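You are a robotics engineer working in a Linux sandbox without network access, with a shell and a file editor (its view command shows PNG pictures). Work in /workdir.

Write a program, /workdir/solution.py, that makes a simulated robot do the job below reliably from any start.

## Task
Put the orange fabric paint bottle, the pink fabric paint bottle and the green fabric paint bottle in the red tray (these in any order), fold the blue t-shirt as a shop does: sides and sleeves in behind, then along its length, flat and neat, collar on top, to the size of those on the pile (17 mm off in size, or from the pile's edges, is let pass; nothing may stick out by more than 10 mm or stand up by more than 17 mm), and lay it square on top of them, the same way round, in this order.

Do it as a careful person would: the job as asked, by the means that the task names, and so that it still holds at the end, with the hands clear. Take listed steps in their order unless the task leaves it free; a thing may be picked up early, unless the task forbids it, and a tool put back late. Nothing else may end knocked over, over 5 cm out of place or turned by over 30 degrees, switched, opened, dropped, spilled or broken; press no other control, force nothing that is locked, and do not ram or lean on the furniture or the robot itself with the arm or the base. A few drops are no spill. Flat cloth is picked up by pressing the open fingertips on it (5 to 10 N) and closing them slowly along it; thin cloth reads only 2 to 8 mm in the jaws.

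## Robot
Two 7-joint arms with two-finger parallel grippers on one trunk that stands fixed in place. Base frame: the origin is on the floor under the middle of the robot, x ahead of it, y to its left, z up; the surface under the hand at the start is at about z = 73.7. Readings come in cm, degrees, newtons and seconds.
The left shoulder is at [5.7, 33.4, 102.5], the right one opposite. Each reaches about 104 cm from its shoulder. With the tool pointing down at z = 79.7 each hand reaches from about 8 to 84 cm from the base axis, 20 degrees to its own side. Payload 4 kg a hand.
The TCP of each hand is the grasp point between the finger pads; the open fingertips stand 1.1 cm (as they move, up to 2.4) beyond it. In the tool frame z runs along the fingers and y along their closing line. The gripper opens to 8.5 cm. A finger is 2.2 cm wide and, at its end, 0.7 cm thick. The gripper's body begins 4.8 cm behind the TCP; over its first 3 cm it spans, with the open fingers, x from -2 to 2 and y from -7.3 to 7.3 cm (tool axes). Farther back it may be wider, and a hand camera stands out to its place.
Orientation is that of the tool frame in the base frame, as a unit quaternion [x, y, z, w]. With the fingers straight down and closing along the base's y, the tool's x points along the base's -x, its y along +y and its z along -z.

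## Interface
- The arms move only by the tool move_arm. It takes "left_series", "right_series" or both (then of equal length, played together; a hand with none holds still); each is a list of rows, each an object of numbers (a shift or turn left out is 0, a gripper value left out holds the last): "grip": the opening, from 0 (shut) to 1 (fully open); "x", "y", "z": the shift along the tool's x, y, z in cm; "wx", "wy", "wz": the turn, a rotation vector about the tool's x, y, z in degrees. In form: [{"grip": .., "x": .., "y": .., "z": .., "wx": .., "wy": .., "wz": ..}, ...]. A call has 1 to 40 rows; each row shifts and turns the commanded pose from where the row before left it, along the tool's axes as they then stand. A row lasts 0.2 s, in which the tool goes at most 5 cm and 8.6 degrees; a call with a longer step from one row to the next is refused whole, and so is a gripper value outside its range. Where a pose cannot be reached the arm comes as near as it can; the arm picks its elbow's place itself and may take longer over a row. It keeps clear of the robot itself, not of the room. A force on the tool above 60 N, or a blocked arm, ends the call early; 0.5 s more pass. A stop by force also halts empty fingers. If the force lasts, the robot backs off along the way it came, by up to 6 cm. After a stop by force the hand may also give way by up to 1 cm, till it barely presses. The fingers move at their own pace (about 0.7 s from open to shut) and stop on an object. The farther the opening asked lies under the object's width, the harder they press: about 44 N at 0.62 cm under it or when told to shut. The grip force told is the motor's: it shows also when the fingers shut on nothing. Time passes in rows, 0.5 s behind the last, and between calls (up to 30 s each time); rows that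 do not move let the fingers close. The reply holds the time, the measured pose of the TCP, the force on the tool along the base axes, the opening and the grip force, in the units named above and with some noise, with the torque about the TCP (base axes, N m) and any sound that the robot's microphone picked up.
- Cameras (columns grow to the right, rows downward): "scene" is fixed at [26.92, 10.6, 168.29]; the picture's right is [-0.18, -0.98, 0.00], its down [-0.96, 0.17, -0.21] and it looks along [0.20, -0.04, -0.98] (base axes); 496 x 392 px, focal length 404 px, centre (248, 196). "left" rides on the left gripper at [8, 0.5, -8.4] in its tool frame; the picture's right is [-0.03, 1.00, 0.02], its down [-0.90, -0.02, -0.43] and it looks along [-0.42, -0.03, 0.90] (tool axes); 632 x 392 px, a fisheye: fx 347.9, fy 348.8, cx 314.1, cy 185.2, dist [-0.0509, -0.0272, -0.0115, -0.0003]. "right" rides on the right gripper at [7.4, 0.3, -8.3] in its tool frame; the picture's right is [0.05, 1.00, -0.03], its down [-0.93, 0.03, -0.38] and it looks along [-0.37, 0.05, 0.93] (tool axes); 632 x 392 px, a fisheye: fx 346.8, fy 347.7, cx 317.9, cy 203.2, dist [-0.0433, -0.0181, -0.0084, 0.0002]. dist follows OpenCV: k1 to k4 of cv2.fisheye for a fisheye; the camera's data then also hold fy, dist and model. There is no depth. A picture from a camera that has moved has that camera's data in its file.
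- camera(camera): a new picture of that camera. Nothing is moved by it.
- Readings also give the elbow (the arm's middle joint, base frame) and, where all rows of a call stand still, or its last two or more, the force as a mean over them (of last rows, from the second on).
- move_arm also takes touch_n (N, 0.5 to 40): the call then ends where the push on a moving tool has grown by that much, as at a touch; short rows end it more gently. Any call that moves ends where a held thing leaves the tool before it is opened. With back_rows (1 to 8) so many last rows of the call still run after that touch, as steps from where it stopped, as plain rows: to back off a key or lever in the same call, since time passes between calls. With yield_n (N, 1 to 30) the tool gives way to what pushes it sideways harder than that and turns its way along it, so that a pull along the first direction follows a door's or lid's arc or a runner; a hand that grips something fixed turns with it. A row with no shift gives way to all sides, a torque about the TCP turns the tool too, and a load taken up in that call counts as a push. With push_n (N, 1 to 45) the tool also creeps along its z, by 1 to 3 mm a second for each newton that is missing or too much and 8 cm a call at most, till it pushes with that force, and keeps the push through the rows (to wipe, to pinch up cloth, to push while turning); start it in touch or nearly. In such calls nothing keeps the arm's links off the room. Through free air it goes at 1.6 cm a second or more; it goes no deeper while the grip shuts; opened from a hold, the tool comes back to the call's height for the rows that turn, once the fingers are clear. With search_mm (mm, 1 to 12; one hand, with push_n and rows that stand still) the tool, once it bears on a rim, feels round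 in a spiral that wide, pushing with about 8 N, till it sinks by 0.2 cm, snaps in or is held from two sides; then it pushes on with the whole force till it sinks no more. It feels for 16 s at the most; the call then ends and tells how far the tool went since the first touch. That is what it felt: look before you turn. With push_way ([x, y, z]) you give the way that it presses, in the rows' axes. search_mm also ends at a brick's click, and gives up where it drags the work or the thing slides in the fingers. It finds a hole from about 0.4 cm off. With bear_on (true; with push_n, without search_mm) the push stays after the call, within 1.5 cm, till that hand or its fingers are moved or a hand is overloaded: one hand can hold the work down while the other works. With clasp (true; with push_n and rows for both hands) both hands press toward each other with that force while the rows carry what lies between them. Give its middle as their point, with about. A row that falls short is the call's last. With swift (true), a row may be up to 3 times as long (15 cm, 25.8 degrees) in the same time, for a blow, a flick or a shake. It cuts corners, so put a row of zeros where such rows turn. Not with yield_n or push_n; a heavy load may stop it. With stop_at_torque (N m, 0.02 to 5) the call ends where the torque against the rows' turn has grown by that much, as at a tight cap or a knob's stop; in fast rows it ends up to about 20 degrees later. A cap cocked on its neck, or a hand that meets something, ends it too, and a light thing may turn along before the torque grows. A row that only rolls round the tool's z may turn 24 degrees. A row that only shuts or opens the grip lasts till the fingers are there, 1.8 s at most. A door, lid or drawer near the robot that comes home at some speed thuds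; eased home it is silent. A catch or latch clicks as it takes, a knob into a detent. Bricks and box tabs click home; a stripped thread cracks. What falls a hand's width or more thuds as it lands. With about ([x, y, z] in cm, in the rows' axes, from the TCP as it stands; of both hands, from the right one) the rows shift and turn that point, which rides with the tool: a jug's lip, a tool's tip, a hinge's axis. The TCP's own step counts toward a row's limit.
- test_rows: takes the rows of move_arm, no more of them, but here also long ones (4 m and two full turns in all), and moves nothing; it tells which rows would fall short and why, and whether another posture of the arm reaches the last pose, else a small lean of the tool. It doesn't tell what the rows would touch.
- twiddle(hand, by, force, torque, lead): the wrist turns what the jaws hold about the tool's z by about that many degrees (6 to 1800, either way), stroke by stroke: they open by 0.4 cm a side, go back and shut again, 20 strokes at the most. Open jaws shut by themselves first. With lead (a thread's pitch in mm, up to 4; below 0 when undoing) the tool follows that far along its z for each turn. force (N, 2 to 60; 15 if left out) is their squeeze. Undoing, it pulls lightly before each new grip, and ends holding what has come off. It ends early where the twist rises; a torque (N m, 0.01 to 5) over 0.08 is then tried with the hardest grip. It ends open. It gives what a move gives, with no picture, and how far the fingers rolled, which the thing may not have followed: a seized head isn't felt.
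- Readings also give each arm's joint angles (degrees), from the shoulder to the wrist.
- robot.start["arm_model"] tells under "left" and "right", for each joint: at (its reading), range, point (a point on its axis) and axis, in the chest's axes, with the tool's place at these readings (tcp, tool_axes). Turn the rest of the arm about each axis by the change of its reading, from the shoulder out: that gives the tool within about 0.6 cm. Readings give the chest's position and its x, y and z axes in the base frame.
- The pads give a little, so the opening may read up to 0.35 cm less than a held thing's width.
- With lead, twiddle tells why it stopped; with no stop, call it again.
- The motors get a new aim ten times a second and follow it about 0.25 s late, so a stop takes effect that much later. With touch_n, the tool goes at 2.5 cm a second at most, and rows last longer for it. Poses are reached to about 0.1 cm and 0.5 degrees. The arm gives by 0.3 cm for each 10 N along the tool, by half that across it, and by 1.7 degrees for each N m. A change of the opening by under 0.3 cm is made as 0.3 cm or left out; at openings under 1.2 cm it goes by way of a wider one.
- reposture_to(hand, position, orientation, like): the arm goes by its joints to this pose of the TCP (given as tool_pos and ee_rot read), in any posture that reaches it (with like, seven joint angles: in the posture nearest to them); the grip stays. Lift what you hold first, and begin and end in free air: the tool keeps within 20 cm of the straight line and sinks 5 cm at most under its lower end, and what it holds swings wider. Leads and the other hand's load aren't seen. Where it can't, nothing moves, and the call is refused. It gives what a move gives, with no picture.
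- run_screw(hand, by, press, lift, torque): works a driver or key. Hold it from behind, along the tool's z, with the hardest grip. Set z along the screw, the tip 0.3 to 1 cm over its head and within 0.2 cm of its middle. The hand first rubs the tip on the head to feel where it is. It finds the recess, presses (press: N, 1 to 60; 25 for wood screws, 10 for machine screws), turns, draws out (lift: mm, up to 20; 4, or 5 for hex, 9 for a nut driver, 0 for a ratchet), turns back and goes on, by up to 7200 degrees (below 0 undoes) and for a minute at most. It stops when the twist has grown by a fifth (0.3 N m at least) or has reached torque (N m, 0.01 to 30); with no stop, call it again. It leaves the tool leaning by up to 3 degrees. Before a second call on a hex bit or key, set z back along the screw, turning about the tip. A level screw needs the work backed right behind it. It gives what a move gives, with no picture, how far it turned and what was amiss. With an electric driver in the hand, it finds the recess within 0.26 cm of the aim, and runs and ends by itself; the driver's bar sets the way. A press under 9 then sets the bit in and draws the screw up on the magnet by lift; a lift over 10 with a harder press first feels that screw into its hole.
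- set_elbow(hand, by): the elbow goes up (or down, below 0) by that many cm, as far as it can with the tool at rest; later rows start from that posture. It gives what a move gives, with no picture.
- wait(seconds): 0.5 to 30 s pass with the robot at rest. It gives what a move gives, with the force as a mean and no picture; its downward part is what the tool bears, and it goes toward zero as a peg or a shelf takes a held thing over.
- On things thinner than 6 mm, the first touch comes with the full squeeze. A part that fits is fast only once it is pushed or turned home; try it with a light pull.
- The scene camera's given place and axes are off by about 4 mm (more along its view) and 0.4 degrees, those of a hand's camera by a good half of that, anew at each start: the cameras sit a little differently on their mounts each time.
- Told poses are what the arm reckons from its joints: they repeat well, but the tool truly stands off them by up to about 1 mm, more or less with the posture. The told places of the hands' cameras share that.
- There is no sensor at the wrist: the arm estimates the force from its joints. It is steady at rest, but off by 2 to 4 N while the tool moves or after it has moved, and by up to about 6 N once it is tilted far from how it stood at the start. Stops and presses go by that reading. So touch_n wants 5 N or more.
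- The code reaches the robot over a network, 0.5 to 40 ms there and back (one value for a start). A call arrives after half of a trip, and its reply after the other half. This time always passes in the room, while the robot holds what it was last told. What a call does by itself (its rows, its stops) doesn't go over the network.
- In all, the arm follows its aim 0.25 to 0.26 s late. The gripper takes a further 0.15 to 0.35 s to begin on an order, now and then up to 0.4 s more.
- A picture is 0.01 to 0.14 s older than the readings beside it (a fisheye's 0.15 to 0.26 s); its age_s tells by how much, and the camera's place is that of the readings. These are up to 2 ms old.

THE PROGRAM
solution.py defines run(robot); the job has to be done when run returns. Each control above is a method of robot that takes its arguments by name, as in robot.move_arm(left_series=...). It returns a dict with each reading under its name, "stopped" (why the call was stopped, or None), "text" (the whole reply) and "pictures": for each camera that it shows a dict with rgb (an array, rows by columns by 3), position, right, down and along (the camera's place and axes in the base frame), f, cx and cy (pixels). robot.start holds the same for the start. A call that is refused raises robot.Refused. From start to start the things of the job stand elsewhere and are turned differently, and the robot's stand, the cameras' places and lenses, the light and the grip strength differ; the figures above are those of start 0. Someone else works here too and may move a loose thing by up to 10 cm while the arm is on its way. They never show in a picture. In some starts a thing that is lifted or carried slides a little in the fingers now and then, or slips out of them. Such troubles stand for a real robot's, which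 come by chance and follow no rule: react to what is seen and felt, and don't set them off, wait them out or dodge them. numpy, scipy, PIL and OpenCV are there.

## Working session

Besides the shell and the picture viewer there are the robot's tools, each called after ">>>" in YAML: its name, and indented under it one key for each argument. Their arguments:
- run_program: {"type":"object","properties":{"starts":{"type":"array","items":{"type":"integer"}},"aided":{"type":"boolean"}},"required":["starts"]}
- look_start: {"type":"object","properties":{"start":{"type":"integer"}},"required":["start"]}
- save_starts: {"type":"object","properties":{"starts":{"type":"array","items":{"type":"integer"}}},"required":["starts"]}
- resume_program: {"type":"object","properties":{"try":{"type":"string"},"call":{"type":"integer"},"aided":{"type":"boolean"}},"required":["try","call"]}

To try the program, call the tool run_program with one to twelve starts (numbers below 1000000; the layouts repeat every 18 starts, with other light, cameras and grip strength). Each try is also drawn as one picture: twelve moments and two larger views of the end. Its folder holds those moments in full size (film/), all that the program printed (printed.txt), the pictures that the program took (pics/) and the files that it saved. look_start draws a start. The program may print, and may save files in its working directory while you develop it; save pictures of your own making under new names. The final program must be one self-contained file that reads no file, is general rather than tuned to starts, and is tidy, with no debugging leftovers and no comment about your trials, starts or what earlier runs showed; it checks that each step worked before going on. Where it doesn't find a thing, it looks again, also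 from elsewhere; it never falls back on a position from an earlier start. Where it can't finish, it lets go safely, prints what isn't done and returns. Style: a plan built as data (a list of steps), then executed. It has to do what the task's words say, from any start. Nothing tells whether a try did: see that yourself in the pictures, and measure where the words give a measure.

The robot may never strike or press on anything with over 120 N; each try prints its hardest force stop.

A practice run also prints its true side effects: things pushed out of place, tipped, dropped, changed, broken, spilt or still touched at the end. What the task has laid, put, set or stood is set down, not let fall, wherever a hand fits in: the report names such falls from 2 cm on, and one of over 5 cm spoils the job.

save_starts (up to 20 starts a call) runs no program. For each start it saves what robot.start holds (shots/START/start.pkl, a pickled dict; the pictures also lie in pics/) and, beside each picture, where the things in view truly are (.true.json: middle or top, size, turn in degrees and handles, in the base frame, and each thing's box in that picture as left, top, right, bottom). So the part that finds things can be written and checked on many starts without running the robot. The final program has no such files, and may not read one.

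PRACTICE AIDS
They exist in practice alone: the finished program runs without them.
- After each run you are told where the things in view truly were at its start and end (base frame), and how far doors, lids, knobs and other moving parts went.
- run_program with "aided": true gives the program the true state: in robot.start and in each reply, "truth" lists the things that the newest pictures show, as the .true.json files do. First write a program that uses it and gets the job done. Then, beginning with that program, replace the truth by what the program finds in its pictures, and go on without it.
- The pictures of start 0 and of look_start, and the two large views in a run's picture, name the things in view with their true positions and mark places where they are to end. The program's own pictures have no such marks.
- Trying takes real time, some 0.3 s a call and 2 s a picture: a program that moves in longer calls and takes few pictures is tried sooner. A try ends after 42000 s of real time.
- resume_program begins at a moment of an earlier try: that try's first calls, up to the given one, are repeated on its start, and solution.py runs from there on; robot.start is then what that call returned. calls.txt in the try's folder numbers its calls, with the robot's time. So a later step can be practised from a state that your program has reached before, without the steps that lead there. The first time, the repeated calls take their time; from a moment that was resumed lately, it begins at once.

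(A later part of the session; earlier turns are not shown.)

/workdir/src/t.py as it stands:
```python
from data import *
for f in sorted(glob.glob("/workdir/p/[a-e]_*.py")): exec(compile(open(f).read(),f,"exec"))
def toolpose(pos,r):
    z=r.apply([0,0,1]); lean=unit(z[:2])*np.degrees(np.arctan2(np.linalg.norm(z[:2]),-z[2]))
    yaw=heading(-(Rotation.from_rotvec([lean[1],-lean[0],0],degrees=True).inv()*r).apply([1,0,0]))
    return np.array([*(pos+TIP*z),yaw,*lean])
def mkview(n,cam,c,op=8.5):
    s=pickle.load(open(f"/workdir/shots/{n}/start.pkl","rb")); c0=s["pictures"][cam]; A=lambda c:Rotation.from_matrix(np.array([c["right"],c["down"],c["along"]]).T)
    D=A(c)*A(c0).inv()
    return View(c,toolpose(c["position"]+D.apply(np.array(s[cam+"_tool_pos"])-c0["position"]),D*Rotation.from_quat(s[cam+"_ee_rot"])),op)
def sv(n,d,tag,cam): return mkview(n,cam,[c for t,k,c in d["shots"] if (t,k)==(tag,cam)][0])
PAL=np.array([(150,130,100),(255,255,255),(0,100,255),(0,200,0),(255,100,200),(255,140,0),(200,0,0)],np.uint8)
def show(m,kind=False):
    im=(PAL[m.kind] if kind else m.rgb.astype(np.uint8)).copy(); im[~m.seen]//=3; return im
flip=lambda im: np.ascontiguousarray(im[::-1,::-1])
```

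```bash
cd /workdir && head -c 28000 p/e_job.py
```

```text
# ---------------------------------------------------------------- the job

def distance_to_path(point, path):
    return min(np.linalg.norm(a + np.clip((point - a) @ unit(b - a), 0, np.linalg.norm(b - a))
                              * unit(b - a) - point) for a, b in zip(path, path[1:]))


def room_round(path, others, enough):
    """How far the nearest of the other bottles is from a path, up to what is enough."""
    return min([enough] + [distance_to_path(other, path) for other in others])


def way_round(start, end, others):
    """The shortest path with one bend that keeps clear of the other bottles, or None."""
    room = [min(6, np.linalg.norm(other - start) - 0.1, np.linalg.norm(other - end) - 0.1)
            for other in others]
    bends = sorted(((start + end) / 2 + (x, y) for x in range(-16, 17, 2) for y in range(-16, 17, 2)),
                   key=lambda bend: np.linalg.norm(bend - start) + np.linalg.norm(bend - end))
    for bend in bends:
        if all(distance_to_path(other, [start, bend, end]) > gap for other, gap in zip(others, room)):
            return [start, bend, end]
    return None


def roomiest_yaw(place, others, near):
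    """The yaw, not far from near, at which the fingers keep farthest from other bottles."""
    def room(yaw):
        jaws = [place + 4 * toward(yaw + 90), place - 4 * toward(yaw + 90)]
        return room_round(jaws, others, 6)
    return max(near + np.arange(-90, 91, 5), key=lambda yaw: room(yaw) - abs(yaw - near) / 150)


class Job:
    """What is known about the table, and the steps of the plan."""

    def __init__(self, robot):
        self.arms = Arms(robot)
        self.table = 74.0  # a rough height, until it has been felt
        self.shirt = self.scale = self.tray = self.tray_size = None
        self.pile = self.pile_length = self.pile_width = None
        self.bottle_hand = "left"

    # ---- looking

    def scan(self, hand, place, height, apart=0):
        """Pictures looking down on a place: one, or two from either side of it."""
        arms = self.arms
        poses = [reachable(hand, pose_of(np.add(place, (0, side - 1)), self.table + height, -90, (0, 15)))
                 for side in sorted({-apart, apart})]
        arms.rise([hand], self.table + 15)
        arms.settle(hand, poses[0])
        views = []
        for pose in poses:
            arms.go(hand, pose, pose, grip=WIDE)
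            views.append(arms.view(hand))
        return views

    def search(self, what, find, hand, place, height, apart=0):
        """Look at a place, and if need be round about it, until find sees the thing."""
        for shift, up in (((0, 0), 0), ((5, -4), 6), ((0, 15), 6), ((0, -15), 6), ((-10, 4), 6)):
            views = self.scan(hand, np.add(place, shift), height + up, apart)
            found = find(views)
            if found is not None:
                return views, found
        raise Trouble(f"cannot see {what}")

    def park(self, hand):
        self.arms.rise([hand], self.table + 15)
        self.arms.settle(hand, pose_of((42, 45 if hand == "left" else -45), self.table + 27, -90))

    def see_shirt(self, scale=None):
        """Find the shirt by as much of its outline as lies flat; returns the pictures."""
        middle = (52, -18) if self.shirt is None else self.shirt.point(20, 0)
        views, (self.shirt, self.scale) = self.search(
            "the blue shirt", lambda views: find_shirt(views, self.table, scale), "right", middle, 33, 15)
        return views

    def view_shirt(self, u=22, v=0, apart=0, height=30):
        return self.scan("right", self.shirt.point(u, v), height, apart)

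    def see_pile(self):
        z = self.table + PILE_HEIGHT
        if self.pile is None:
            _, sun = self.search("the pile", lambda views: find_print(views, z), "right", (50, -60), 36, 10)
            middle = sun.origin
        else:
            middle = self.pile.point(self.pile_length / 2, 0)
        _, (self.pile, self.pile_length, self.pile_width) = self.search(
            "the pile", lambda views: find_pile(views, z, middle), "right", middle, 28, 4)

    def feel_table(self):
        """Find the table's height by a light touch on the middle of the shirt."""
        arms = self.arms
        self.park("left")
        self.see_shirt()
        above = reachable("right", pose_of(self.shirt.point(28, 0), self.table + 3.5, -90))
        arms.go("right", moved(above, up=8), above, grip=0)
        arms.go("right", moved(above, up=-7), pace=0.4, touch_n=8)
        arms.go("right", *[arms.aim["right"]] * 15, push_n=8)
        if arms.told["right_force"][2] < 3:
            raise Trouble("the table is not felt")
        touched = arms.measured("right")
        self.table = touched[2] - corner_drop(touched, 0) - 0.15
        self.park("right")

    # ---- the bottles

    def see_tray(self, wide):
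        """Find the tray; returns pictures of it and of its near or wide surroundings."""
        if self.bottle_hand == "left" and self.arms.view("left").washed_out:
            self.bottle_hand = "right"
        middle = self.shirt.point(17, 28) if self.tray is None else self.tray.origin
        views, (self.tray, self.tray_size) = self.search(
            "the red tray", lambda views: find_tray(views, self.table), self.bottle_hand,
            *((middle - (10, -5), 40, 15) if wide else (middle - (5, 0), 34, 9)))
        return views

    def see_fallen(self, views, colour):
        """The frame of the bottle, if it seems to lie on its side and does so from nearby too."""
        fallen = find_fallen(views, self.table, colour)
        return fallen and find_fallen(self.scan(self.bottle_hand, fallen.origin, 20, 3), self.table,
                                      colour, fallen.origin, 12)

    def in_tray(self, place):
        return np.all(abs(self.tray.local(place)) < self.tray_size / 2 - 1)

    def free_slot(self, others):
        """A place in the tray, rather away from the shirt, that is clear of the other bottles."""
        u, v = self.tray_size / 2 - 3.3
        slots = self.tray.point([u, -u, -0.2 * u, -u, u], [v, v, -v, -v, -v])
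        return max(slots, key=lambda slot: room_round([slot, slot], others, 5))

    def stow(self, *colours):
        """See to it that the bottles of these colours stand in the tray."""
        for attempt in range(10):
            views = self.see_tray(wide=attempt % 4 == 3)
            found = {colour: find_bottles(views, self.table, colour) for colour in PAINTS}
            for colour in colours:
                others = [places[0] for name, places in found.items() if places and name != colour]
                fallen = self.see_fallen(views, colour)
                if fallen:
                    self.stand_up(fallen, others)
                    break
                if not (found[colour] and self.in_tray(found[colour][0])):
                    self.fetch(colour, found[colour], others)
                    break
            else:
                return
        raise Trouble(f"the {colour} bottle does not stand in the tray")

    def fetch(self, colour, places, others):
        """Move a bottle that stands at one of these places into the tray."""
        for place in places:
            grasp = self.hover(colour, place, others)
            if grasp is not None:
                if self.take_bottle(grasp):
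                    slot = self.free_slot(others)
                    near = (grasp[3] + easy_yaw(self.bottle_hand, slot)) / 2
                    self.carry_bottle(slot, roomiest_yaw(slot, others, near), others)
                self.leave_bottle()
                return

    def hover(self, colour, place, others):
        """Bring the open hand over a bottle until it is seen right below; gives the grasp."""
        arms, hand = self.arms, self.bottle_hand
        for _ in range(4):
            yaw = roomiest_yaw(place, others, easy_yaw(hand, place) + 60)
            above = reachable(hand, pose_of(place, self.table + 13, yaw))
            arms.go(hand, above, above, above, grip=WIDE)
            seen = find_bottles([arms.view(hand)], self.table, colour, place, 14)
            if not seen:
                return None
            if np.linalg.norm(seen[0] - place) < 2:
                return reachable(hand, pose_of(seen[0], self.table + 3.7, yaw))
            place = seen[0]
        return None

    def take_bottle(self, grasp, opening=5.8):
        """Close the fingers on a bottle's body, no harder than it takes."""
        arms, hand = self.arms, self.bottle_hand
        arms.go(hand, *(moved(grasp, up=self.table + z - grasp[2]) for z in (12, 11.5)), grip=opening)
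        if not arms.go(hand, grasp, touch_n=10) and arms.aim[hand][2] > grasp[2] + 1:
            return False
        for gap in np.arange(4.3, 2.3, -0.32):
            arms.go(hand, arms.aim[hand], grip=gap)
            if arms.told[hand + "_grasp_force"] > 15:
                arms.holding = True
                break
        return arms.holding

    def carry_bottle(self, goal, yaw, others):
        """Carry the held bottle low and set it down; bring it back if something is in its way."""
        arms, hand = self.arms, self.bottle_hand
        grasp = arms.aim[hand]
        path = way_round(grasp[:2], goal, others)
        lift = 3.6 if path else 12
        path = path or [grasp[:2], goal]
        poses = [pose_of(place, grasp[2] + lift, turn, Frame(yaw=turn - grasp[3]).way(*grasp[4:]))
                 for place, turn in zip(path, [grasp[3]] * (len(path) - 1) + [yaw])]
        for way in (poses, poses[::-1]):
            floors = 0.4 * (int(self.in_tray(way[-1])) - int(self.in_tray(grasp)))
            if not arms.go(hand, *way, pace=2):
                return
            arms.go(hand, moved(way[-1], up=floors - lift - 0.25), pace=0.3, touch_n=10)
            if arms.aim[hand][2] < grasp[2] + 1.4 or arms.told[hand + "_grasp_force"] < 5:
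                return

    def leave_bottle(self):
        arms, hand = self.arms, self.bottle_hand
        arms.holding = False
        arms.go(hand, arms.aim[hand], grip=5.2)
        arms.rise([hand], self.table + 15, pace=3)

    def stand_up(self, fallen, others):
        """Turn a fallen bottle upright if there is room by its cap; else lay it where there is."""
        arms, hand = self.arms, self.bottle_hand

        def room(place):
            return room_round([place - (0, 3), place + (0, 25)], others, 11)

        def grip(height, yaw, slant):
            pose = pose_of(fallen.origin, self.table + height, yaw, -slant * fallen.u)
            pose[:3] += turn_of(pose).apply([0, 0, 0.9])
            return pose

        turn = (270 - fallen.yaw) % 360 - 180
        beside = self.tray.local(fallen.origin)[1] > self.tray_size[1] / 2 + 4
        if abs(turn) < 25 and beside and room(fallen.origin) > 9:
            if self.take_bottle(grip(BOTTLE_RADIUS, -270 - turn, 55)) and arms.go(
                    hand, grip(5, -270 - turn, 55), grip(5, -90 - turn, 35), pace=2):
                arms.go(hand, grip(2.4, -90 - turn, 35), pace=0.2, touch_n=8)
        else:
            spot = max((self.tray.point(u, self.tray_size[1] / 2 + v) for v in (10, 15, 20)
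                        for u in (0, 6, -6, 12)), key=room)
            yaw = closing_yaw(fallen.v, easy_yaw(hand, fallen.origin) - turn / 2)
            height = BOTTLE_RADIUS + 0.3 * self.in_tray(fallen.origin)
            if self.take_bottle(reachable(hand, grip(height, yaw, 0)), 4.8):
                self.carry_bottle(spot, yaw + turn, others)
        self.leave_bottle()

    # ---- handling cloth

    def pinch(self, bites, opening):
        """Press the open fingertips on the cloth and shut the outer finger against the inner.

        bites gives for each hand the inner finger's place, the way out to the other finger,
        the lean and the yaw to keep near. Returns whether all hands hold cloth.
        """
        arms, starts = self.arms, {}
        for hand, (inner, out, lean, near) in bites.items():
            pose = pose_of(inner + out * opening / 2, self.table, closing_yaw(out, near), lean)
            pose = reachable(hand, pose, across(out), 0.5)
            starts[hand] = moved(pose, up=corner_drop(pose, opening) + 0.15)
        arms.play({hand: [reachable(hand, moved(pose, up=14), spare=0.5),
                          *(moved(pose, up=up) for up in (7, 3, 1.2, 0.3, 0))]
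                   for hand, pose in starts.items()}, opening)
        count = int(np.ceil(opening / 0.5))
        shares = np.array([0.2, *range(1, count + 1), count + 0.01]) / count
        arms.play({hand: [moved(pose, -bites[hand][1] * (opening / 2 - 0.15) * share) for share in shares]
                   for hand, pose in starts.items()},
                  [opening * max(0, 1 - k / count) for k in range(1, count + 3)], push_n=7)
        arms.holding = all(arms.opening(hand) > 0.06 for hand in bites)
        if not arms.holding:
            self.let_go(list(bites), np.zeros(2), opening)
        return arms.holding

    def swing(self, ends, count, rise=0.65):
        """Carry what the hands hold along an arc to these poses."""
        paths = {}
        for hand, end in ends.items():
            start, paths[hand] = self.arms.aim[hand], []
            height = rise * np.linalg.norm((end - start)[:2]) / 2
            for share in np.arange(1, count + 1) / count:
                eased = 0.25 * (1 - np.cos(np.pi * share)) + 0.5 * share
                pose = start + (end - start) * np.repeat([eased, share], 3)
                paths[hand].append(reachable(hand, moved(pose, up=height * np.sin(np.pi * share)), spare=0.5))
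        return self.arms.play(paths)

    def let_go(self, hands, away, opening=2.2, up=0.0):
        """Open a little and brush off over the edge that was held, so that it lies down."""
        arms = self.arms
        arms.holding = False
        arms.play({hand: [moved(arms.aim[hand], away * share, up * share + lift) for share, lift in
                          ((0, 0), (0.3, 0), (0.65, 0), (1, 0), (1, 4.4), (1, 8.8))]
                   for hand in hands}, opening)

    def stroke(self, start, way, z, yaw):
        """Hold the cloth down with one fingertip while the other strokes it flat."""
        arms = self.arms
        pose = pose_of(start, z, closing_yaw(way, yaw), 1.5 * way)
        pose = reachable("right", pose, across(way))

        def spread(opening, up=0.0):
            return moved(pose, way * opening / 2, drawn_back(opening) + up)

        openings = [1.3, 1.3, 2.4, 3.5, 4.6, 5.7, 6.7, 7.6, WIDE, WIDE]
        arms.go("right", *(spread(1.3, up) for up in (7, 3, 1, 0)), grip=1.3)
        arms.go("right", *(spread(opening + 0.01 * k) for k, opening in enumerate([1.35] + openings[:-1])),
                grip=openings, push_n=5)
        arms.rise(["right"], self.table + 15)

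    # ---- the shirt

    def smooth(self):
        """Brush open what lies turned over, and stroke out what is rucked."""
        strokes = 0
        for _ in range(9):
            flap = find_flap(self.see_shirt(), self.table, self.shirt, self.scale)
            if flap is None:
                return
            tip, out, depth = flap
            if depth > 4:
                self.brush(tip, out, depth)
            elif strokes < 3:
                strokes += 1
                out = unit(out + 2 * unit(tip - self.shirt.point(np.clip(self.shirt.local(tip)[0], 12, 34), 0)))
                self.stroke(tip - 8 * out, out, self.table + 0.2, easy_yaw("right", tip))
            else:
                return
        raise Trouble("the shirt does not lie flat")

    def brush(self, tip, out, depth):
        start, end = tip - (2 * depth + 2) * out, tip + 1.5 * out
        yaw = closing_yaw(across(out), easy_yaw("right", start))
        low = self.table + 0.75 + drawn_back(2.5)
        poses = [reachable("right", pose_of(place, z, yaw), out) for place, z in
                 ((start, low + 13), (start, low), (end, low), (end, low + 13))]
        poses = [moved(pose, up=corner_drop(pose, 2.5)) for pose in poses]
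        self.arms.go("right", poses[0], moved(poses[1], up=2), grip=2.5)
        self.arms.go("right", *poses[1:], pace=2)

    def crease(self, side, slack):
        """The line along which a side is folded in."""
        half = self.pile_width / 2 + slack
        return Frame(self.shirt.point(0, side * (half - 0.75)), self.shirt.yaw + side * 1.9)

    def fold_side(self, side):
        """Fold one side (1: left, -1: right) in by the corner of its hem, then its sleeve."""
        arms = self.arms
        views = self.see_shirt(self.scale)
        out = side * self.shirt.v
        for _ in range(4):
            u, v = cloth_points(views, self.shirt, self.table + 0.3)
            if (side * v)[u < 6].max() < self.pile_width / 2 + 2.5:
                return self.fold_sleeve(side, views)
            inner = self.shirt.point(2, side * (self.scale * CUT["hem"][1] - 2.9))
            if self.pinch({"right": (inner, out, -5 * out, easy_yaw("right", inner))}, 3.3):
                held = arms.aim["right"]
                end = pose_of(self.crease(side, 0.8).mirror(held), self.table + 1.5, held[3], 20 * out)
                self.swing({"right": reachable("right", end)}, 8)
                self.let_go(["right"], -3 * out)
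            views = self.view_shirt(22, 16 * side)
        raise Trouble("the hem's corner does not stay folded in")

    def fold_sleeve(self, side, views):
        arms, crease = self.arms, self.crease(side, 0.65)
        flat_top = self.shirt.point(*np.multiply(CUT["cuff top"], (self.scale, side * self.scale)))
        flat_out = unit(self.shirt.way(*np.subtract(CUT["cuff top"], CUT["shoulder"]) * (1, side)))
        top = crease.mirror(flat_top)
        way = crease.mirror(flat_top + flat_out) - top
        down = -side * across(way)
        end = top + 2.3 * down - 4.9 * way
        for _ in range(4):
            corner, out = find_cuff(views, self.table, self.shirt, side)
            if side * self.shirt.local(corner)[1] < self.pile_width / 2 + 6:
                return
            inner = corner + 2.0 * side * across(out) - 4.75 * out
            if self.pinch({"right": (inner, out, (0, 0), easy_yaw("right", inner) + 25 * side)}, 3.3):
                yaw = closing_yaw(way, arms.aim["right"][3] - 80 * side)
                z = self.table + (1.5 if side > 0 else 1.9)
                self.swing({"right": reachable("right", pose_of(end, z, yaw, -10 * way))}, 13)
                self.let_go(["right"], 4 * way)
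                self.stroke(end - 4.4 * way + 2.6 * down, way, self.table + 0.6, yaw)
            views = self.view_shirt(22, 16 * side)
        raise Trouble("the sleeve does not stay folded in")

    def draw_away(self, strip, length, by):
        """Draw the shirt away from the robot by the back of its collar."""
        inner = strip.point(length - 2.6, 0)
        if self.pinch({"right": (inner, strip.u, -3 * strip.u, easy_yaw("right", inner))}, 3.3):
            held = self.arms.aim["right"]
            self.arms.go("right", moved(held, strip.u, 0.8), moved(held, by * strip.u, 0.8), pace=2)
            self.let_go(["right"], 3.5 * strip.u)

    def fold_length(self):
        """Take the hem in both hands and lay it just short of the collar."""
        arms = self.arms
        sides = {"left": 1, "right": -1}
        for _ in range(5):
            strip, length, _ = find_strip(self.view_shirt(apart=8), self.shirt, self.table + 0.8)
            if length < self.pile_length + 5:
                return
            nearest = pose_of(strip.point(1.2, -5.2), self.table, 0, strip.way(7, -10))
            cramped = next(by for by in range(60) if stretch("right", moved(nearest, by * strip.u)) > 26.5)
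            if cramped:
                self.draw_away(strip, length, cramped + 1.5)
                self.shirt = Frame(strip.point(cramped + 1.5, 0), strip.yaw)
                continue
            yaws = {"left": strip.yaw - 90, "right": strip.yaw - 270}
            arms.play({hand: [pose_of(strip.point(6, 20 * side), self.table + 20, yaws[hand])]
                       for hand, side in sides.items()})
            leans = {"right": reachable("right", pose_of(strip.point(1.2, -5.2), self.table, 0, strip.way(7, 6)),
                                        strip.v, 0.5)[4:]}
            leans["left"] = strip.way(7, min(-6, leans["right"] @ strip.v - 5))
            if self.pinch({hand: (strip.point(3.3, 5.2 * side), -strip.u, leans[hand], yaws[hand])
                           for hand, side in sides.items()}, 4.2):
                self.swing({hand: reachable(hand, pose_of(
                    strip.point(length - 4.4, 5.2 * side), self.table + 2.4, yaws[hand],
                    strip.way(0, -10 * side))) for hand, side in sides.items()}, 16, 0.6)
                self.let_go(HANDS, 4.5 * strip.u, 2.4, -0.4)
            arms.play({hand: [moved(arms.aim[hand], strip.way(-3, 8 * side), 8)]
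                       for hand, side in sides.items()}, WIDE)
            self.park("left")
        raise Trouble("the hem does not stay folded up")

    def take_packet(self, packet, yaw):
        """Pinch the folded end: one fingertip stays on the cloth, the other slides up to it."""
        arms, opening = self.arms, 8.0

        def closing(gap):
            tilt = min(7, np.degrees(np.arcsin(min(1, 0.85 / gap))))
            z = self.table + 0.8 + (0.5 - gap / 2) * np.sin(np.radians(tilt))
            return pose_of(packet.point(opening - 1.2 - gap / 2, 0), z, yaw, tilt * packet.u)

        arms.go("right", *(moved(closing(opening), up=up) for up in (14, 5, 2, 0.5, -drawn_back(opening))),
                grip=opening)
        gaps = np.maximum(opening - 0.5 * np.arange(18), 0)
        arms.go("right", *(moved(closing(max(0.9, gap)), 0.005 * (k + 1) * packet.u,
                                 -0.2 * drawn_back(opening) - 0.8 * drawn_back(gap))
                           for k, gap in enumerate(gaps)), grip=list(np.maximum(gaps - 0.5, 0)), push_n=7)
        arms.holding = arms.opening("right") > 0.5
        if not arms.holding:
            self.let_go(["right"], np.zeros(2), opening)
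        return arms.holding

    def lay_on_pile(self):
        """Lift the shirt by its folded end, turn it round and draw it out on the pile."""
        arms = self.arms
        self.see_pile()
        pile, top = self.pile, self.table + PILE_HEIGHT
        last_yaw = closing_yaw(pile.u, easy_yaw("right", pile.origin))
        for _ in range(3):
            packet, _, _ = find_strip(self.view_shirt(30, 0, 8, 24), self.shirt, self.table + 1.2)
            easy = easy_yaw("right", packet.origin)
            yaw = easy + (last_yaw + packet.yaw - pile.yaw - easy) % 360 - 180
            if self.take_packet(packet, yaw):
                break
        else:
            raise Trouble("the folded shirt cannot be picked up")
        held, span = arms.aim["right"], self.pile_length - 5.1
        lift = [pose_of(held[:2] + 10 * (1 - np.cos(turn)) * packet.u, held[2] + 17 * np.sin(turn), yaw,
                        held[4:] * np.cos(turn) ** 2) for turn in np.radians([8, 20, 35, 50, 70, 90])]
        foot = self.pile_length + 3.75
        path = [pose_of(pile.point(foot + 2, 0), top + span + 6, last_yaw),
                pose_of(pile.point(foot + 1.5, 0), top + span - 0.9, last_yaw)]
        for share in np.arange(1, 13) / 12:
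            drawn = (span + 3) * (np.sin(share * np.pi / 2) + share) / 2
            height = 1.5 + (span - 2.4) * (np.cos(share * np.pi / 2) + 1 - share) / 2
            path.append(pose_of(pile.point(foot - drawn, 0), top + height, last_yaw, 15 * share * pile.u))
        path = [reachable("right", pose, spare=0.5) for pose in path]
        if not (arms.go("right", *lift, moved(lift[-1], up=8), path[0])
                and arms.go("right", *path[1:], pace=3.5)):
            raise Trouble("the folded shirt slipped from the fingers")
        self.release(path[-1])

    def release(self, end):
        arms, pile = self.arms, self.pile
        arms.holding = False
        openings = [2.0, 3.3, 4.6, 5.9, 7.2, WIDE, WIDE, WIDE]
        arms.go("right", *(moved(end, -pile.u * (opening - 1) / 2, 0.5) for opening in [1.1, 1.2] + openings[:-2]),
                grip=openings)
        arms.go("right", *(moved(end, -pile.u * (3.75 + back), up) for back, up in
                           ((0.5, 1.2), (3, 1.0), (6, 0.3), (8, 0.3), (8, 4), (8, 9))), pace=2)

    def view_pile(self):
        return self.scan("right", self.pile.point(self.pile_length / 2, 0), 28, 7)

    def pat(self):
        """Pat the folded end down, then the chest and collar."""
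        top = self.table + PILE_HEIGHT
        laid, _, _ = find_strip(self.view_pile(), self.pile, top + 1.5)
        yaw = closing_yaw(laid.v, easy_yaw("right", laid.origin))
        for u, v, slide, opening in ((1.3, 2.6, 1.7, WIDE), (1.3, -2.6, 1.7, WIDE), (12, 0, 0, 1.5),
                                     (16, 0, 0, 1.5), (19.5, 0, 0, 1.5), (17, 0, 0, WIDE), (12, 0, 0, WIDE)):
            self.arms.go("right", *(
                pose_of(laid.point(u + slide * ahead, v), top + up - drawn_back(opening), yaw)
                for ahead, up in ((1, 7), (0.75, 3.5), (0.3, 1.5), (0, 0.8), (0, 0.8), (0, 3), (0, 7))),
                grip=opening)
            if v < 0 or u > 19: self.arms.view("right")#dbg
        laid, length, width = find_strip(self.view_pile(), self.pile, top + 1.5)
        print("laid", self.pile.local(laid.origin).round(1), round(laid.yaw - self.pile.yaw), round(length, 1), round(width, 1))#dbg

    def withdraw(self):
        """Set down whatever is held, let go and take both hands clear."""
        arms = self.arms
        for hand in HANDS:
            if arms.holding and arms.opening(hand) < 5:
                arms.go(hand, moved(arms.aim[hand], up=self.table + 2 - arms.aim[hand][2]), touch_n=6)
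                arms.go(hand, arms.aim[hand], grip=5.5)
        arms.holding = False
        for hand in HANDS:
            arms.rise([hand], self.table + 20)


PLAN = [
    ("find the table's height", Job.feel_table, ()),
    ("put the orange bottle in the tray", Job.stow, ("orange",)),
    ("put the pink bottle in the tray", Job.stow, ("orange", "pink")),
    ("put the green bottle in the tray", Job.stow, ("orange", "pink", "green")),
    ("take the left hand clear", Job.park, ("left",)),
    ("measure the pile", Job.see_pile, ()),
    ("spread the shirt flat", Job.smooth, ()),
    ("fold in the left side and sleeve", Job.fold_side, (1,)),
    ("fold in the right side and sleeve", Job.fold_side, (-1,)),
    ("fold the shirt along its length", Job.fold_length, ()),
    ("lay the shirt on the pile", Job.lay_on_pile, ()),
    ("pat the shirt flat", Job.pat, ()),
]


def run(robot):
    job = Job(robot)
    for number, (_, step, arguments) in enumerate(PLAN):
        try:
            step(job, *arguments)
        except (Trouble, robot.Refused) as trouble:
            print(f"Stopped: {trouble}. Not done:", "; ".join(name for name, _, _ in PLAN[number:]))
            break
    try:
        job.withdraw()
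    except (Trouble, robot.Refused) as trouble:
        print(f"The hands may not be clear: {trouble}")
```

```bash
cd /workdir && tail -c +28001 p/e_job.py; cat src/mk.py
```

```text
import sys,pickle,glob,os
# mk.py final | mk.py EXPERIMENT|- starts...
src="".join(open(f).read() for f in sorted(glob.glob("/workdir/p/[a-e]_*.py")))
if sys.argv[1]=="final": src="".join(l for l in src.splitlines(True) if "#dbg" not in l)
else:
    keys=[[round(float(x),2) for x in pickle.load(open(f"/workdir/shots/{s}/start.pkl","rb"))["pictures"]["scene"]["position"]] for s in sys.argv[2:]]
    src+=open("/workdir/src/dbg.py").read()+(open("/workdir/src/"+sys.argv[1]+".py").read() if sys.argv[1]!="-" else "")+"\nKEYS=%r\n"%keys
open("/workdir/solution.py","w").write(src); compile(src,"s","exec")
```

```bash
cd /workdir && cat src/x3.py; echo ------; cat src/dbg.py; echo ------; cat src/r.py; echo -----; cat src/ed.py; echo ----; tail -30 solution.py | head -5; ls runs | tail -30
```

```text
STATE={420.0: (73.13298196588684, [38.22990546398467, -20.43840388903122], -5.594137665236218, [49.973621100161154, -61.90536726818392], 1.6340865376286473, 20.799999999999983, 17.99999999999998), 461.5: (74.93802501215495, [33.26023054805918, -20.432280133301962], -1.545931187674257, [26.77804551021469, -66.64506609635609], 24.545779486112565, 20.999999999999982, 18.09999999999998)}

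def restore(j):
    z,so,sy,po,py,j.pile_length,j.pile_width=STATE[min(STATE,key=lambda t:abs(t-j.arms.told["time"]))]
    j.table,j.shirt,j.pile,j.scale=z,Frame(so,sy),Frame(po,py),1.0
def peek(j): j.arms.go("left", pose_of((62, 0), j.table + 16, -90, (0, 0)), pose_of((66, -8), j.table + 10, -90, (15, -55)))
PLAN[:] = [("", restore, ()), ("", peek, ())] + PLAN[-2:]
PLAN.pop(1)
_go = Arms.go
def go(self, hand, *poses, **k):
    if _who() != "lay_on_pile" or hand == "left": return _go(self, hand, *poses, **k)
    cuts = [0, 7, 8] if len(poses) == 8 else [0, 3, 6, 9, 13]
    for a, b in zip(cuts, cuts[1:]):
        _go(self, hand, *poses[a:b], **k)
        if b == 8: j = JOB[-1]; p = j.pile.point(20, 0); _go(self, "left", pose_of((p[0] - 12, 0), j.table + 22, -90), pose_of(p + (-3, 27), j.table + 16, -90, (8, -35)))
        self.view("left" if b != 7 else "right")
    return True
Arms.go = go
------

# ================= dev harness
import time, pickle, builtins, traceback, inspect
_log = open("log.txt", "w"); SHOTS = []; TRUTH = {}; JOB = []
def log(*a): builtins.print(*a, file=_log, flush=True)
def print(*a): builtins.print(*a); log("PRINT", *a)
np.set_printoptions(suppress=True, linewidth=200)
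def _who(): return "/".join([f.function for f in inspect.stack(0) if isinstance(f.frame.f_locals.get("self"), Job) and f.function[0] != "<"][::-1])
def _dump():
    pickle.dump(SHOTS, open("shots.pkl", "wb"))
class Spy:
    def __init__(s, r): s.r = r; s.start = r.start; s.Refused = r.Refused
    def __getattr__(s, name):
        def call(**kw):
            try: r = getattr(s.r, name)(**kw)
            except s.r.Refused as e: log("   !! refused", name, e); raise
            j = JOB[-1]
            if name == "camera":
                h = kw["camera"]
                for t in r.get("truth", []): TRUTH[t["name"]] = t
                pic = dict(r["pictures"][h]); pic["rgb"] = cv2.imencode(".png", np.array(pic["rgb"]).astype(np.uint8))[1]
                fr = lambda f: f and (f.origin, f.yaw)
                SHOTS.append(dict(who=_who(), cam=h, pic=pic, pose=j.arms.measured(h), op=j.arms.opening(h), truth=r.get("truth"), z=j.table, shirt=fr(j.shirt), pile=fr(j.pile), size=(j.pile_length, j.pile_width), t=j.arms.told["time"]))
                t = TRUTH.get("blue t-shirt"); o = ""
                if t and j.shirt and "stow" not in _who():
                    F = j.pile if j.pile and np.linalg.norm(j.pile.point(10, 0) - t["centre"][:2]) < 14 else j.shirt
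                    f = lambda p: [round(float(x), 1) for x in (*F.local(p), p[2] - j.table)]
                    o = "%s neck %s mid %.1f top %.1f" % ([f(p) for p in t["own_corners"]], f(t["neck"]), t["centre"][2] - j.table, t["top_z"] - j.table)
                log("SHOT", len(SHOTS) - 1, _who(), h, o)
            elif name != "test_rows":
                for h in HANDS:
                    if h + "_series" in kw or kw.get("hand") == h:
                        old = j.arms.told; j.arms.told = r; m = j.arms.measured(h); j.arms.told = old
                        log(" t %.1f" % r["time"], _who(), h[0], len(kw.get(h + "_series", [])), m.round(1), "F", r[h + "_force"], "open", r[h + "_opening"], r[h + "_grasp_force"], np.round(r[h + "_joint angles"]).astype(int), *[k for k in kw if k.endswith("_n")])
                odd = [l for l in r["text"].splitlines() if (":" not in l[:22] and "joints allow" not in l) or "sound" in l]
                if odd or r["stopped"]: log("   !!", _who(), r["stopped"], odd)
            return r
        return call
_init = Job.__init__
def _i(self, robot): JOB.append(self); _init(self, robot)
Job.__init__ = _i
def _wrap(name):
    f = globals()[name]
    def g(*a, **k):
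        SC.clear(); r = f(*a, **k)
        fmt = lambda x: "F(%.1f %.1f %.1f)" % (*x.origin, x.yaw) if isinstance(x, Frame) else "(" + " ".join(map(fmt, x)) + ")" if isinstance(x, (tuple, list)) else str(x if x is None else np.round(x, 2))
        log("  FOUND", name, *[x for x in a if isinstance(x, str)], fmt(r), *SC); return r
    globals()[name] = g
for _n in [n for n in list(globals()) if n.startswith("find_")]: _wrap(_n)
_run = run; VAR = 0
def setup(): pass
def run(robot):
    global VAR
    key = [round(float(x), 2) for x in robot.start["pictures"]["scene"]["position"]] if "scene" in robot.start.get("pictures", {}) else None
    VAR = KEYS.index(key) if key in KEYS else 0; log("variant", VAR); setup()
    try: _run(Spy(robot))
    except Exception: log("CRASH", traceback.format_exc()); builtins.print("CRASH, see log")
    finally: log("TABLE", JOB[-1].table); _dump()
------
"""r.py RUN...: one result line per start, from the truth of the harness's shots"""
from s import *
def T(s,name): return next((t for t in s["truth"] or [] if name in t["name"]),None)
for run in sys.argv[1:]:
  for n in starts(run):
    S=[s for g in shots(run,n) for s in g]; L=open(f"/workdir/runs/{run}_start{n}/log.txt").read()
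    c=lambda p:len(re.findall(p,L))
    o="%4d L%-2d up%d hov%d br%d+%d dr%d pin%d/%d/%d pk%d !%d"%(n,n%18,c(r"stand_up/leave_bottle")//2,c(r"SHOT.*hover"),c(r"brush r")//2,c(r"smooth/stroke r.*push"),c(r"draw_away r.*push"),c(r"fold_side/pinch r.*push"),c(r"sleeve/pinch r.*push"),c(r"length/pinch r.*push"),c(r"take_packet r.*push"),c(r"!!")-c(r"!!.*as was asked"))
    f=lambda F,p:"%.1f,%.1f"%tuple(F.local(p))
    k=[s for s in S if "fold_length" in s["who"] and T(s,"blue")]
    if k:
        t=T(k[-1],"blue"); F=Frame(t["neck"][:2],k[-1]["shirt"][1]); h=F.local(t["own_corners"][:2]); o+=" | hem %.1f,%.1f top %.1f"%(*h.mean(0),t["top_z"]-k[-1]["z"])
    k=[s for s in S if "pat" in s["who"] and T(s,"blue")]
    if k:
        s=k[-1]; t=T(s,"blue"); F=Frame(*s["pile"]); w=T(s,"white") or [T(x,"white") for x in S if T(x,"white")][-1]
        o+=" | neck %s hem %s mid %s wh %s top %s"%(f(F,t["neck"]),f(F,np.mean(t["own_corners"][:2],0)),f(F,t["centre"]),f(F,w["centre"]),"/".join("%.1f"%(T(x,"blue")["top_z"]-x["z"]-4) for x in k[3::2]))
    print(o,*[l[6:70] for l in L.splitlines() if l.startswith(("PRINT","CRASH"))][-2:])
-----
def sub(f,*pairs):
    f="/workdir/p/"+f; s=open(f).read()
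    for a,b in zip(pairs[::2],pairs[1::2]):
        assert a in s,(f,a); s=s.replace(a,b)
    open(f,'w').write(s)
def block(f,a,b,new):
    f="/workdir/p/"+f; s=open(f).read(); i=s.index(a); j=s.index(b,i+1) if b else len(s)
    open(f,'w').write(s[:i]+new+s[j:])
----
for _n in [n for n in list(globals()) if n.startswith("find_")]: _wrap(_n)
_run = run; VAR = 0
def setup(): pass
def run(robot):
    global VAR
017_start1014
017_start1017
018_start1009
018_start1014
018_start1016
018_start1018
019_start1008
019_start1009
019_start1010
019_start1012
019_start1013
019_start1015
019_start1017
019_start1018
019_start1021
019_start1023
019_start1024
019_start1025
020_start1008
020_start1009
020_start1010
020_start1011
020_start1012
020_start1015
020_start1019
020_start1020
020_start1021
020_start1022
020_start1023
020_start1025
```

>>> resume_program:
  try: "runs/020_start1012"
  call: 234
  aided: true

```text
start 1012: the program ran to its end; ended at 501 s after 49 calls; force stops 0; side effects: none; picture: runs/021_start1012/film.png
truly, at the start (base frame, cm): fabric paint bottle middle [44.1, 15.2, 77.7], turned -112.0 degrees; red tray top [60.2, 7.0, 73.5], turned -96.0 degrees; fabric paint bottle middle [52.4, -3.3, 77.7], turned -102.0 degrees; fabric paint bottle middle [42.6, -2.0, 77.7], turned -106.0 degrees; blue t-shirt middle [61.2, -23.8, 73.3], its own corners (two of the hem, then the upper outer ends) [[36.4, -38.0, 73.3], [39.8, -4.9, 73.4], [75.2, 0.1, 73.4], [70.0, -50.1, 73.4]], the middle of its top edge [81.3, -25.9, 73.3], 100% lying open; bottle tray middle [60.2, 7.0, 74.2], turned -96.0 degrees
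truly, at the end (base frame, cm): fabric paint bottle middle [64.0, 9.3, 78.1], turned -82.0 degrees; red tray top [60.2, 7.0, 73.5], turned -96.0 degrees; fabric paint bottle middle [56.2, 10.1, 78.1], turned -125.0 degrees; fabric paint bottle middle [59.0, 4.1, 78.1], turned -52.0 degrees; blue t-shirt middle [59.6, -61.2, 78.0], its own corners (two of the hem, then the upper outer ends) [[69.4, -59.9, 77.7], [70.1, -65.1, 77.4], [62.8, -55.9, 78.7], [62.5, -66.9, 77.8]], the middle of its top edge [71.0, -60.5, 77.3], 25% lying open; folded white t-shirt middle [60.5, -62.0, 75.9]; folded yellow t-shirt middle [61.2, -61.4, 74.0]
laid [-0.   0.7] 0 21.1 17.2
```

```bash
cd /workdir && grep -v "as was asked" runs/021_start1012/log.txt | cut -c1-220 | head -90; cat src/s.py; ls runs/021_start1012/pics
```

```text
variant 0
 t 424.1 lay_on_pile/see_pile/search/scan r 0 [ 60.4 -66.6 101.1 -90.1   8.4  10. ] F [-2.0, -1.2, -0.6] open 8.51 0.1 [-40  50  -4  33 -10  97 126]
 t 425.0 lay_on_pile/see_pile/search/scan r 2 [ 60.4 -66.6 101.1 -90.1   8.2  10.1] F [-1.7, -1.0, -0.6] open 8.51 0.0 [-40  50  -4  33 -10  97 126]
SHOT 0 lay_on_pile/see_pile/search/scan right [[44.7, -2.0, 0.7], [45.3, 2.9, 1.2], [36.5, -4.5, 0.6], [38.0, 7.0, 1.0]] neck [44.4, -1.2, 0.2] mid 1.1 top 3.2
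 t 426.3 lay_on_pile/see_pile/search/scan r 3 [ 60.4 -58.5 101.1 -89.9   1.3  14.3] F [0.4, -0.1, 0.5] open 8.51 0.1 [-34  50  -4  33 -10 103 119]
SHOT 1 lay_on_pile/see_pile/search/scan right [[44.7, -2.0, 0.7], [45.3, 2.9, 1.2], [36.5, -4.5, 0.6], [38.0, 7.0, 1.0]] neck [44.4, -1.2, 0.2] mid 1.1 top 3.2
  FOUND find_print F(59.8 -61.4 1.8)
  FOUND find_pile (F(50.1 -62.0 1.8) 20.7 18.0)
 t 428.5 lay_on_pile/view_shirt/scan r 0 [ 68.1 -32.3  97.1 -90.2   0.3  14.9] F [-0.7, -0.4, 0.1] open 8.51 0.2 [-13  48 -15  45  -4  88  92]
 t 429.4 lay_on_pile/view_shirt/scan r 2 [ 68.1 -32.4  97.1 -90.2   0.4  14.9] F [-0.7, -0.3, 0.2] open 8.51 0.1 [-13  48 -15  45  -4  88  92]
SHOT 2 lay_on_pile/view_shirt/scan right [[44.7, -2.0, 0.7], [45.3, 2.9, 1.2], [36.5, -4.5, 0.6], [38.0, 7.0, 1.0]] neck [44.4, -1.2, 0.2] mid 1.1 top 3.2
 t 431.1 lay_on_pile/view_shirt/scan r 5 [ 68.1 -16.4  97.  -89.9   0.2  14.9] F [1.0, -0.2, -0.2] open 8.51 0.1 [  2  49 -15  45  -3  84  78]
SHOT 3 lay_on_pile/view_shirt/scan right [[44.7, -2.0, 0.7], [45.3, 2.9, 1.2], [36.5, -4.5, 0.6], [38.0, 7.0, 1.0]] neck [44.4, -1.2, 0.2] mid 1.1 top 3.2
  FOUND find_strip (F(62.9 -20.1 -13.3) 20.75 17.77)
 t 433.8 lay_on_pile/take_packet r 8 [  65.6  -20.7   72.5 -103.5    5.9   -1.6] F [0.3, 1.3, 1.1] open 8.0 0.6 [11 55 -4 77  9 43 57]
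 t 438.3 lay_on_pile/take_packet r 18 [  69.2  -21.5   73.8 -103.2    7.2   -1.5] F [-2.4, 0.8, 7.6] open 1.13 37.7 [10 57 -4 70  9 47 60] push_n
 t 441.2 lay_on_pile r 8 [  78.9  -24.    98.3 -103.5   12.9    1.7] F [-0.1, 1.0, 0.3] open 1.13 38.3 [ 6 56 -7 25  6 86 68]
SHOT 4 lay_on_pile right [[42.9, -0.2, 10.9], [42.2, 3.6, 10.4], [39.7, -4.0, 17.2], [43.2, 5.4, 18.3]] neck [39.3, 0.9, 9.7] mid 20.4 top 28.7
 t 446.1 lay_on_pile r 21 [  76.6  -61.    98.8 -267.9   16.5   -6.5] F [-0.7, 0.4, -0.7] open 0.99 34.2 [-18  56  17  27 -15  81 -62]
 t 450.4 lay_on_pile l 19 [ 66.8 -34.4  89.1 -90.   13.  -40.7] F [-0.6, -0.2, 1.6] open 8.51 0.0 [  45   70   23   27  -54   53 -112]
SHOT 5 lay_on_pile left [[40.6, -37.9, 10.8], [42.9, -39.3, 10.1], [42.7, -32.5, 17.1], [40.9, -40.9, 18.0]] neck [44.9, -36.9, 10.1] mid 20.4 top 29.2
 t 451.8 lay_on_pile r 4 [  70.7  -61.3   90.6 -268.1    4.2   -0.4] F [-0.2, 0.1, 0.5] open 0.99 34.3 [-21  61  16  27 -15  88 -60]
SHOT 6 lay_on_pile left [[23.1, 0.2, 3.3], [23.9, -3.0, 2.8], [22.9, 4.6, 9.7], [20.1, -4.1, 9.7]] neck [25.3, 0.2, 2.2] mid 12.4 top 20.9
 t 452.9 lay_on_pile r 3 [  65.1  -61.4   87.8 -267.9    6.4    0.5] F [-0.5, -0.4, -0.4] open 0.99 34.2 [-22  50  14  56 -16  70 -53]
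SHOT 7 lay_on_pile left [[23.0, 0.6, 3.6], [23.5, -3.7, 3.4], [19.6, 4.8, 8.5], [17.0, -4.5, 7.5]] neck [25.1, 1.0, 2.5] mid 10.5 top 18.1
 t 454.1 lay_on_pile r 3 [  60.4  -61.6   84.2 -268.3   10.1    0.2] F [0.2, 0.5, -0.9] open 0.99 33.7 [-24  44  12  76 -18  53 -46]
SHOT 8 lay_on_pile left [[21.6, 0.9, 4.3], [22.1, -3.7, 4.4], [16.5, 5.0, 7.4], [14.6, -4.7, 5.7]] neck [23.9, 0.8, 3.8] mid 8.3 top 14.5
 t 455.7 lay_on_pile r 4 [  56.   -61.8   78.7 -268.2   14.9    0.6] F [0.7, 0.0, 0.4] open 0.99 34.1 [-31  43   6  93 -24  35 -34]
SHOT 9 lay_on_pile left [[19.1, 0.6, 4.7], [19.5, -3.5, 4.9], [12.8, 4.8, 6.8], [12.1, -4.9, 4.9]] neck [21.0, 0.1, 6.2] mid 5.7 top 9.2
 t 458.0 lay_on_pile/release r 8 [  52.2  -61.9   79.2 -268.    14.9    0.5] F [0.2, 0.2, -0.3] open 8.51 0.1 [-35  40   5  99 -24  32 -30]
 t 460.8 lay_on_pile/release r 11 [  44.3  -62.1   87.6 -268.    15.     0.5] F [-0.2, -0.2, -0.1] open 8.51 0.0 [-41  25   6 106 -21  41 -27]
 t 461.5 pat/view_pile/scan r 1 [  44.3  -62.2   88.2 -268.    15.     0.5] F [-0.6, -0.2, 0.0] open 8.51 0.1 [-40  25   6 105 -21  42 -27]
 t 470.0 pat/view_pile/scan r 0 [ 60.4 -69.6 101.1 -90.2  10.9   7.9] F [-0.6, 0.6, -0.4] open 8.51 0.1 [-40  50   1  33 -14  94 130]
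 t 470.9 pat/view_pile/scan r 2 [ 60.4 -69.6 101.1 -90.2  10.7   7.9] F [-0.3, 0.7, -0.1] open 8.51 0.2 [-40  50   1  32 -14  95 129]
SHOT 10 pat/view_pile/scan right [[19.3, 0.7, 4.7], [19.8, -3.6, 4.7], [13.2, 5.0, 6.5], [12.4, -5.0, 4.9]] neck [21.5, 0.2, 5.7] mid 5.3 top 8.6
 t 472.5 pat/view_pile/scan r 5 [ 60.4 -55.7 101.1 -90.   -0.1  14.9] F [-0.5, -0.3, -0.1] open 8.51 0.1 [-30  48   0  36 -13 103 118]
SHOT 11 pat/view_pile/scan right [[19.3, 0.7, 4.7], [19.8, -3.6, 4.7], [13.2, 5.0, 6.5], [12.4, -5.0, 4.9]] neck [21.5, 0.2, 5.7] mid 5.3 top 8.6
  FOUND find_strip (F(50.9 -61.4 1.1) 21.25 16.88)
 t 477.3 pat r 18 [  52.2  -58.8   82.9 -179.1    0.1    0.1] F [-1.4, 0.5, 0.6] open 8.51 0.0 [-15  42  25  86 -20  57  46]
 t 479.4 pat r 8 [  52.3  -64.    82.9 -179.     0.2    0.1] F [0.0, 0.2, 0.7] open 8.51 0.1 [-21  45  23  79 -19  60  49]
SHOT 12 pat right [[19.3, 0.9, 5.0], [19.6, -3.8, 4.7], [12.9, 5.4, 6.4], [12.2, -5.1, 4.9]] neck [21.1, 0.1, 5.8] mid 5.1 top 7.4
 t 481.8 pat r 9 [  62.9  -61.2   84.2 -179.1    0.    -0.1] F [-0.4, 0.0, -0.2] open 1.4 0.1 [-17  54  23  56 -20  73  38]
 t 483.7 pat r 7 [  66.9  -61.1   84.1 -178.9   -0.1   -0.1] F [-0.2, 0.3, -0.1] open 1.4 0.1 [-17  60  24  43 -21  80  34]
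 t 485.8 pat r 7 [  70.3  -61.    84.1 -179.     0.    -0.1] F [0.0, 0.4, -0.3] open 1.4 0.1 [-19  67  22  26 -20  88  30]
SHOT 13 pat right [[19.4, 1.0, 4.3], [19.8, -3.8, 4.7], [12.9, 5.4, 6.3], [12.3, -5.2, 4.9]] neck [21.0, 0.3, 4.8] mid 5.0 top 7.1
 t 487.8 pat r 7 [  67.9  -61.1   82.8 -179.    -0.2   -0. ] F [0.5, -0.3, -1.1] open 8.51 0.1 [-18  63  23  40 -21  81  34]
 t 489.9 pat r 8 [  62.9  -61.2   82.8 -179.    -0.1   -0. ] F [-0.6, 1.2, -1.8] open 8.51 0.0 [-17  55  24  57 -20  72  38]
 t 490.8 pat/view_pile/scan r 2 [  62.9  -61.2   88.1 -179.1   -0.1   -0. ] F [0.0, 1.0, -0.9] open 8.51 0.0 [-17  52  24  52 -19  78  37]
 t 496.1 pat/view_pile/scan r 0 [ 60.4 -69.7 101.2 -90.2  10.9   7.8] F [1.0, 0.1, -0.2] open 8.51 0.1 [-40  50   1  33 -14  94 129]
 t 497.0 pat/view_pile/scan r 2 [ 60.4 -69.6 101.1 -90.2  10.9   7.8] F [1.0, 0.1, 0.1] open 8.51 0.1 [-40  50   1  33 -14  94 129]
SHOT 14 pat/view_pile/scan right [[19.4, 1.4, 4.6], [19.9, -3.8, 4.3], [12.9, 5.7, 5.6], [12.3, -5.3, 4.7]] neck [21.0, 0.8, 4.2] mid 4.9 top 7.0
 t 498.6 pat/view_pile/scan r 5 [ 60.4 -55.6 101.1 -90.   -0.1  14.9] F [-0.5, 0.3, -0.6] open 8.51 0.1 [-30  48   0  36 -13 102 118]
SHOT 15 pat/view_pile/scan right [[19.4, 1.4, 4.6], [19.9, -3.8, 4.3], [12.9, 5.7, 5.6], [12.3, -5.3, 4.7]] neck [21.0, 0.8, 4.2] mid 4.9 top 7.0
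  FOUND find_strip (F(50.0 -61.3 1.6) 21.12 17.15)
PRINT laid [-0.   0.7] 0 21.1 17.2
 t 500.8 withdraw l 1 [ 66.9 -34.4  92.9 -90.3  14.1 -42.3] F [1.8, 0.4, 1.8] open 8.51 0.0 [  45   67   23   28  -53   53 -112]
TABLE 73.13298196588684
"""s.py RUN starts|all COLS spec...   spec = regex of step path[@index][:mode]; modes raw, s (shirt frame), p (pile frame), k (packet); scans are merged"""
from t import *
import re
def shots(run,n):
    S=pickle.load(open(f"/workdir/runs/{run}_start{n}/shots.pkl","rb")); G=[]
    for k,s in enumerate(S):
        s["k"]=k
        if G and len(G[-1])==1 and s["who"]==G[-1][0]["who"] and "scan" in s["who"] and abs(s["pose"][0]-G[-1][0]["pose"][0])<.5 and s["pose"][1]>G[-1][0]["pose"][1]+3: G[-1].append(s)
        else: G.append([s])
    return G
def views(g): return [View({**s["pic"],"rgb":cv2.imdecode(s["pic"]["rgb"],1)},s["pose"],s["op"]) for s in g]
def starts(run): return sorted((int(f.split("start")[-1]) for f in glob.glob(f"/workdir/runs/{run}_start*")),key=lambda n:n)
def draw(g,mode):
    s=g[-1]; V=views(g)
    if mode=="raw": return cv2.imdecode(s["pic"]["rgb"],1)
    if mode=="raw0": return cv2.imdecode(g[0]["pic"]["rgb"],1)
    f,us,vs,h,c={"s":("shirt",(-4,48),(-28,28),.3,.16),"t":("shirt",(-4,48),(-15,15),.8,.125),"k":("shirt",(8,48),(-14,14),1.2,.1),"p":("pile",(-4,26),(-14,14),5.5,.1)}[mode]
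    m=Map(V,Frame(*s[f]),us,vs,s["z"]+h,c); im=show(m); P=lambda u,v:(int((v-vs[0])/c),int((u-us[0])/c))
    if mode=="p": L,W=s["size"]; cv2.rectangle(im,P(0,-W/2),P(L,W/2),(255,255,0),1)
    else:
        for u in range(0,50,10):
            for v in (-18,-9,0,9,18): cv2.circle(im,P(u,v),1,(255,255,0),-1)
    return flip(im)
if __name__=="__main__":
    run=sys.argv[1]; ims=[]
    for n in (starts(run) if sys.argv[2]=="all" else sys.argv[2].split(",")):
        G=shots(run,n)
        for sp in sys.argv[4:]:
            sp,mode=(sp.split(":")+["raw"])[:2]; pat,idx=(sp.split("@")+[None])[:2]
            gs=[g for g in G if re.search(pat,g[0]["who"])]
            if idx is not None:
                try: gs=[gs[int(idx)]]
                except IndexError: ims.append(np.zeros((9,9,3),np.uint8)); continue
            ims+=[label(draw(g,mode),"%s #%d"%(n,g[-1]["k"])) for g in gs]
    cols=int(sys.argv[3]); rows=[ims[i:i+cols] for i in range(0,len(ims),cols)]; R=[]
    for r in rows:
        H=max(i.shape[0] for i in r); R.append(np.hstack([np.pad(i,((0,H-i.shape[0]),(0,2),(0,0))) for i in r]))
    W=max(r.shape[1] for r in R); sheet([np.vstack([np.pad(r,((0,2),(0,W-r.shape[1]),(0,0))) for r in R])],1,"/workdir/v/a.png",1750)
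274_right.json
274_right.png
278_right.json
278_right.png
280_right.json
280_right.png
283_right.json
283_right.png
285_right.json
285_right.png
289_right.json
289_right.png
293_left.json
293_left.png
295_left.json
295_left.png
297_left.json
297_left.png
299_left.json
299_left.png
301_left.json
301_left.png
307_right.json
307_right.png
309_right.json
309_right.png
313_right.json
313_right.png
317_right.json
317_right.png
323_right.json
323_right.png
325_right.json
325_right.png
```

```bash
cd /workdir/src && python3 s.py 021 1012 3 'lay_on_pile$' 'pat@0:p' 'pat@-1:p' 'view_shirt@0:k'
```

```text
(no output)
```

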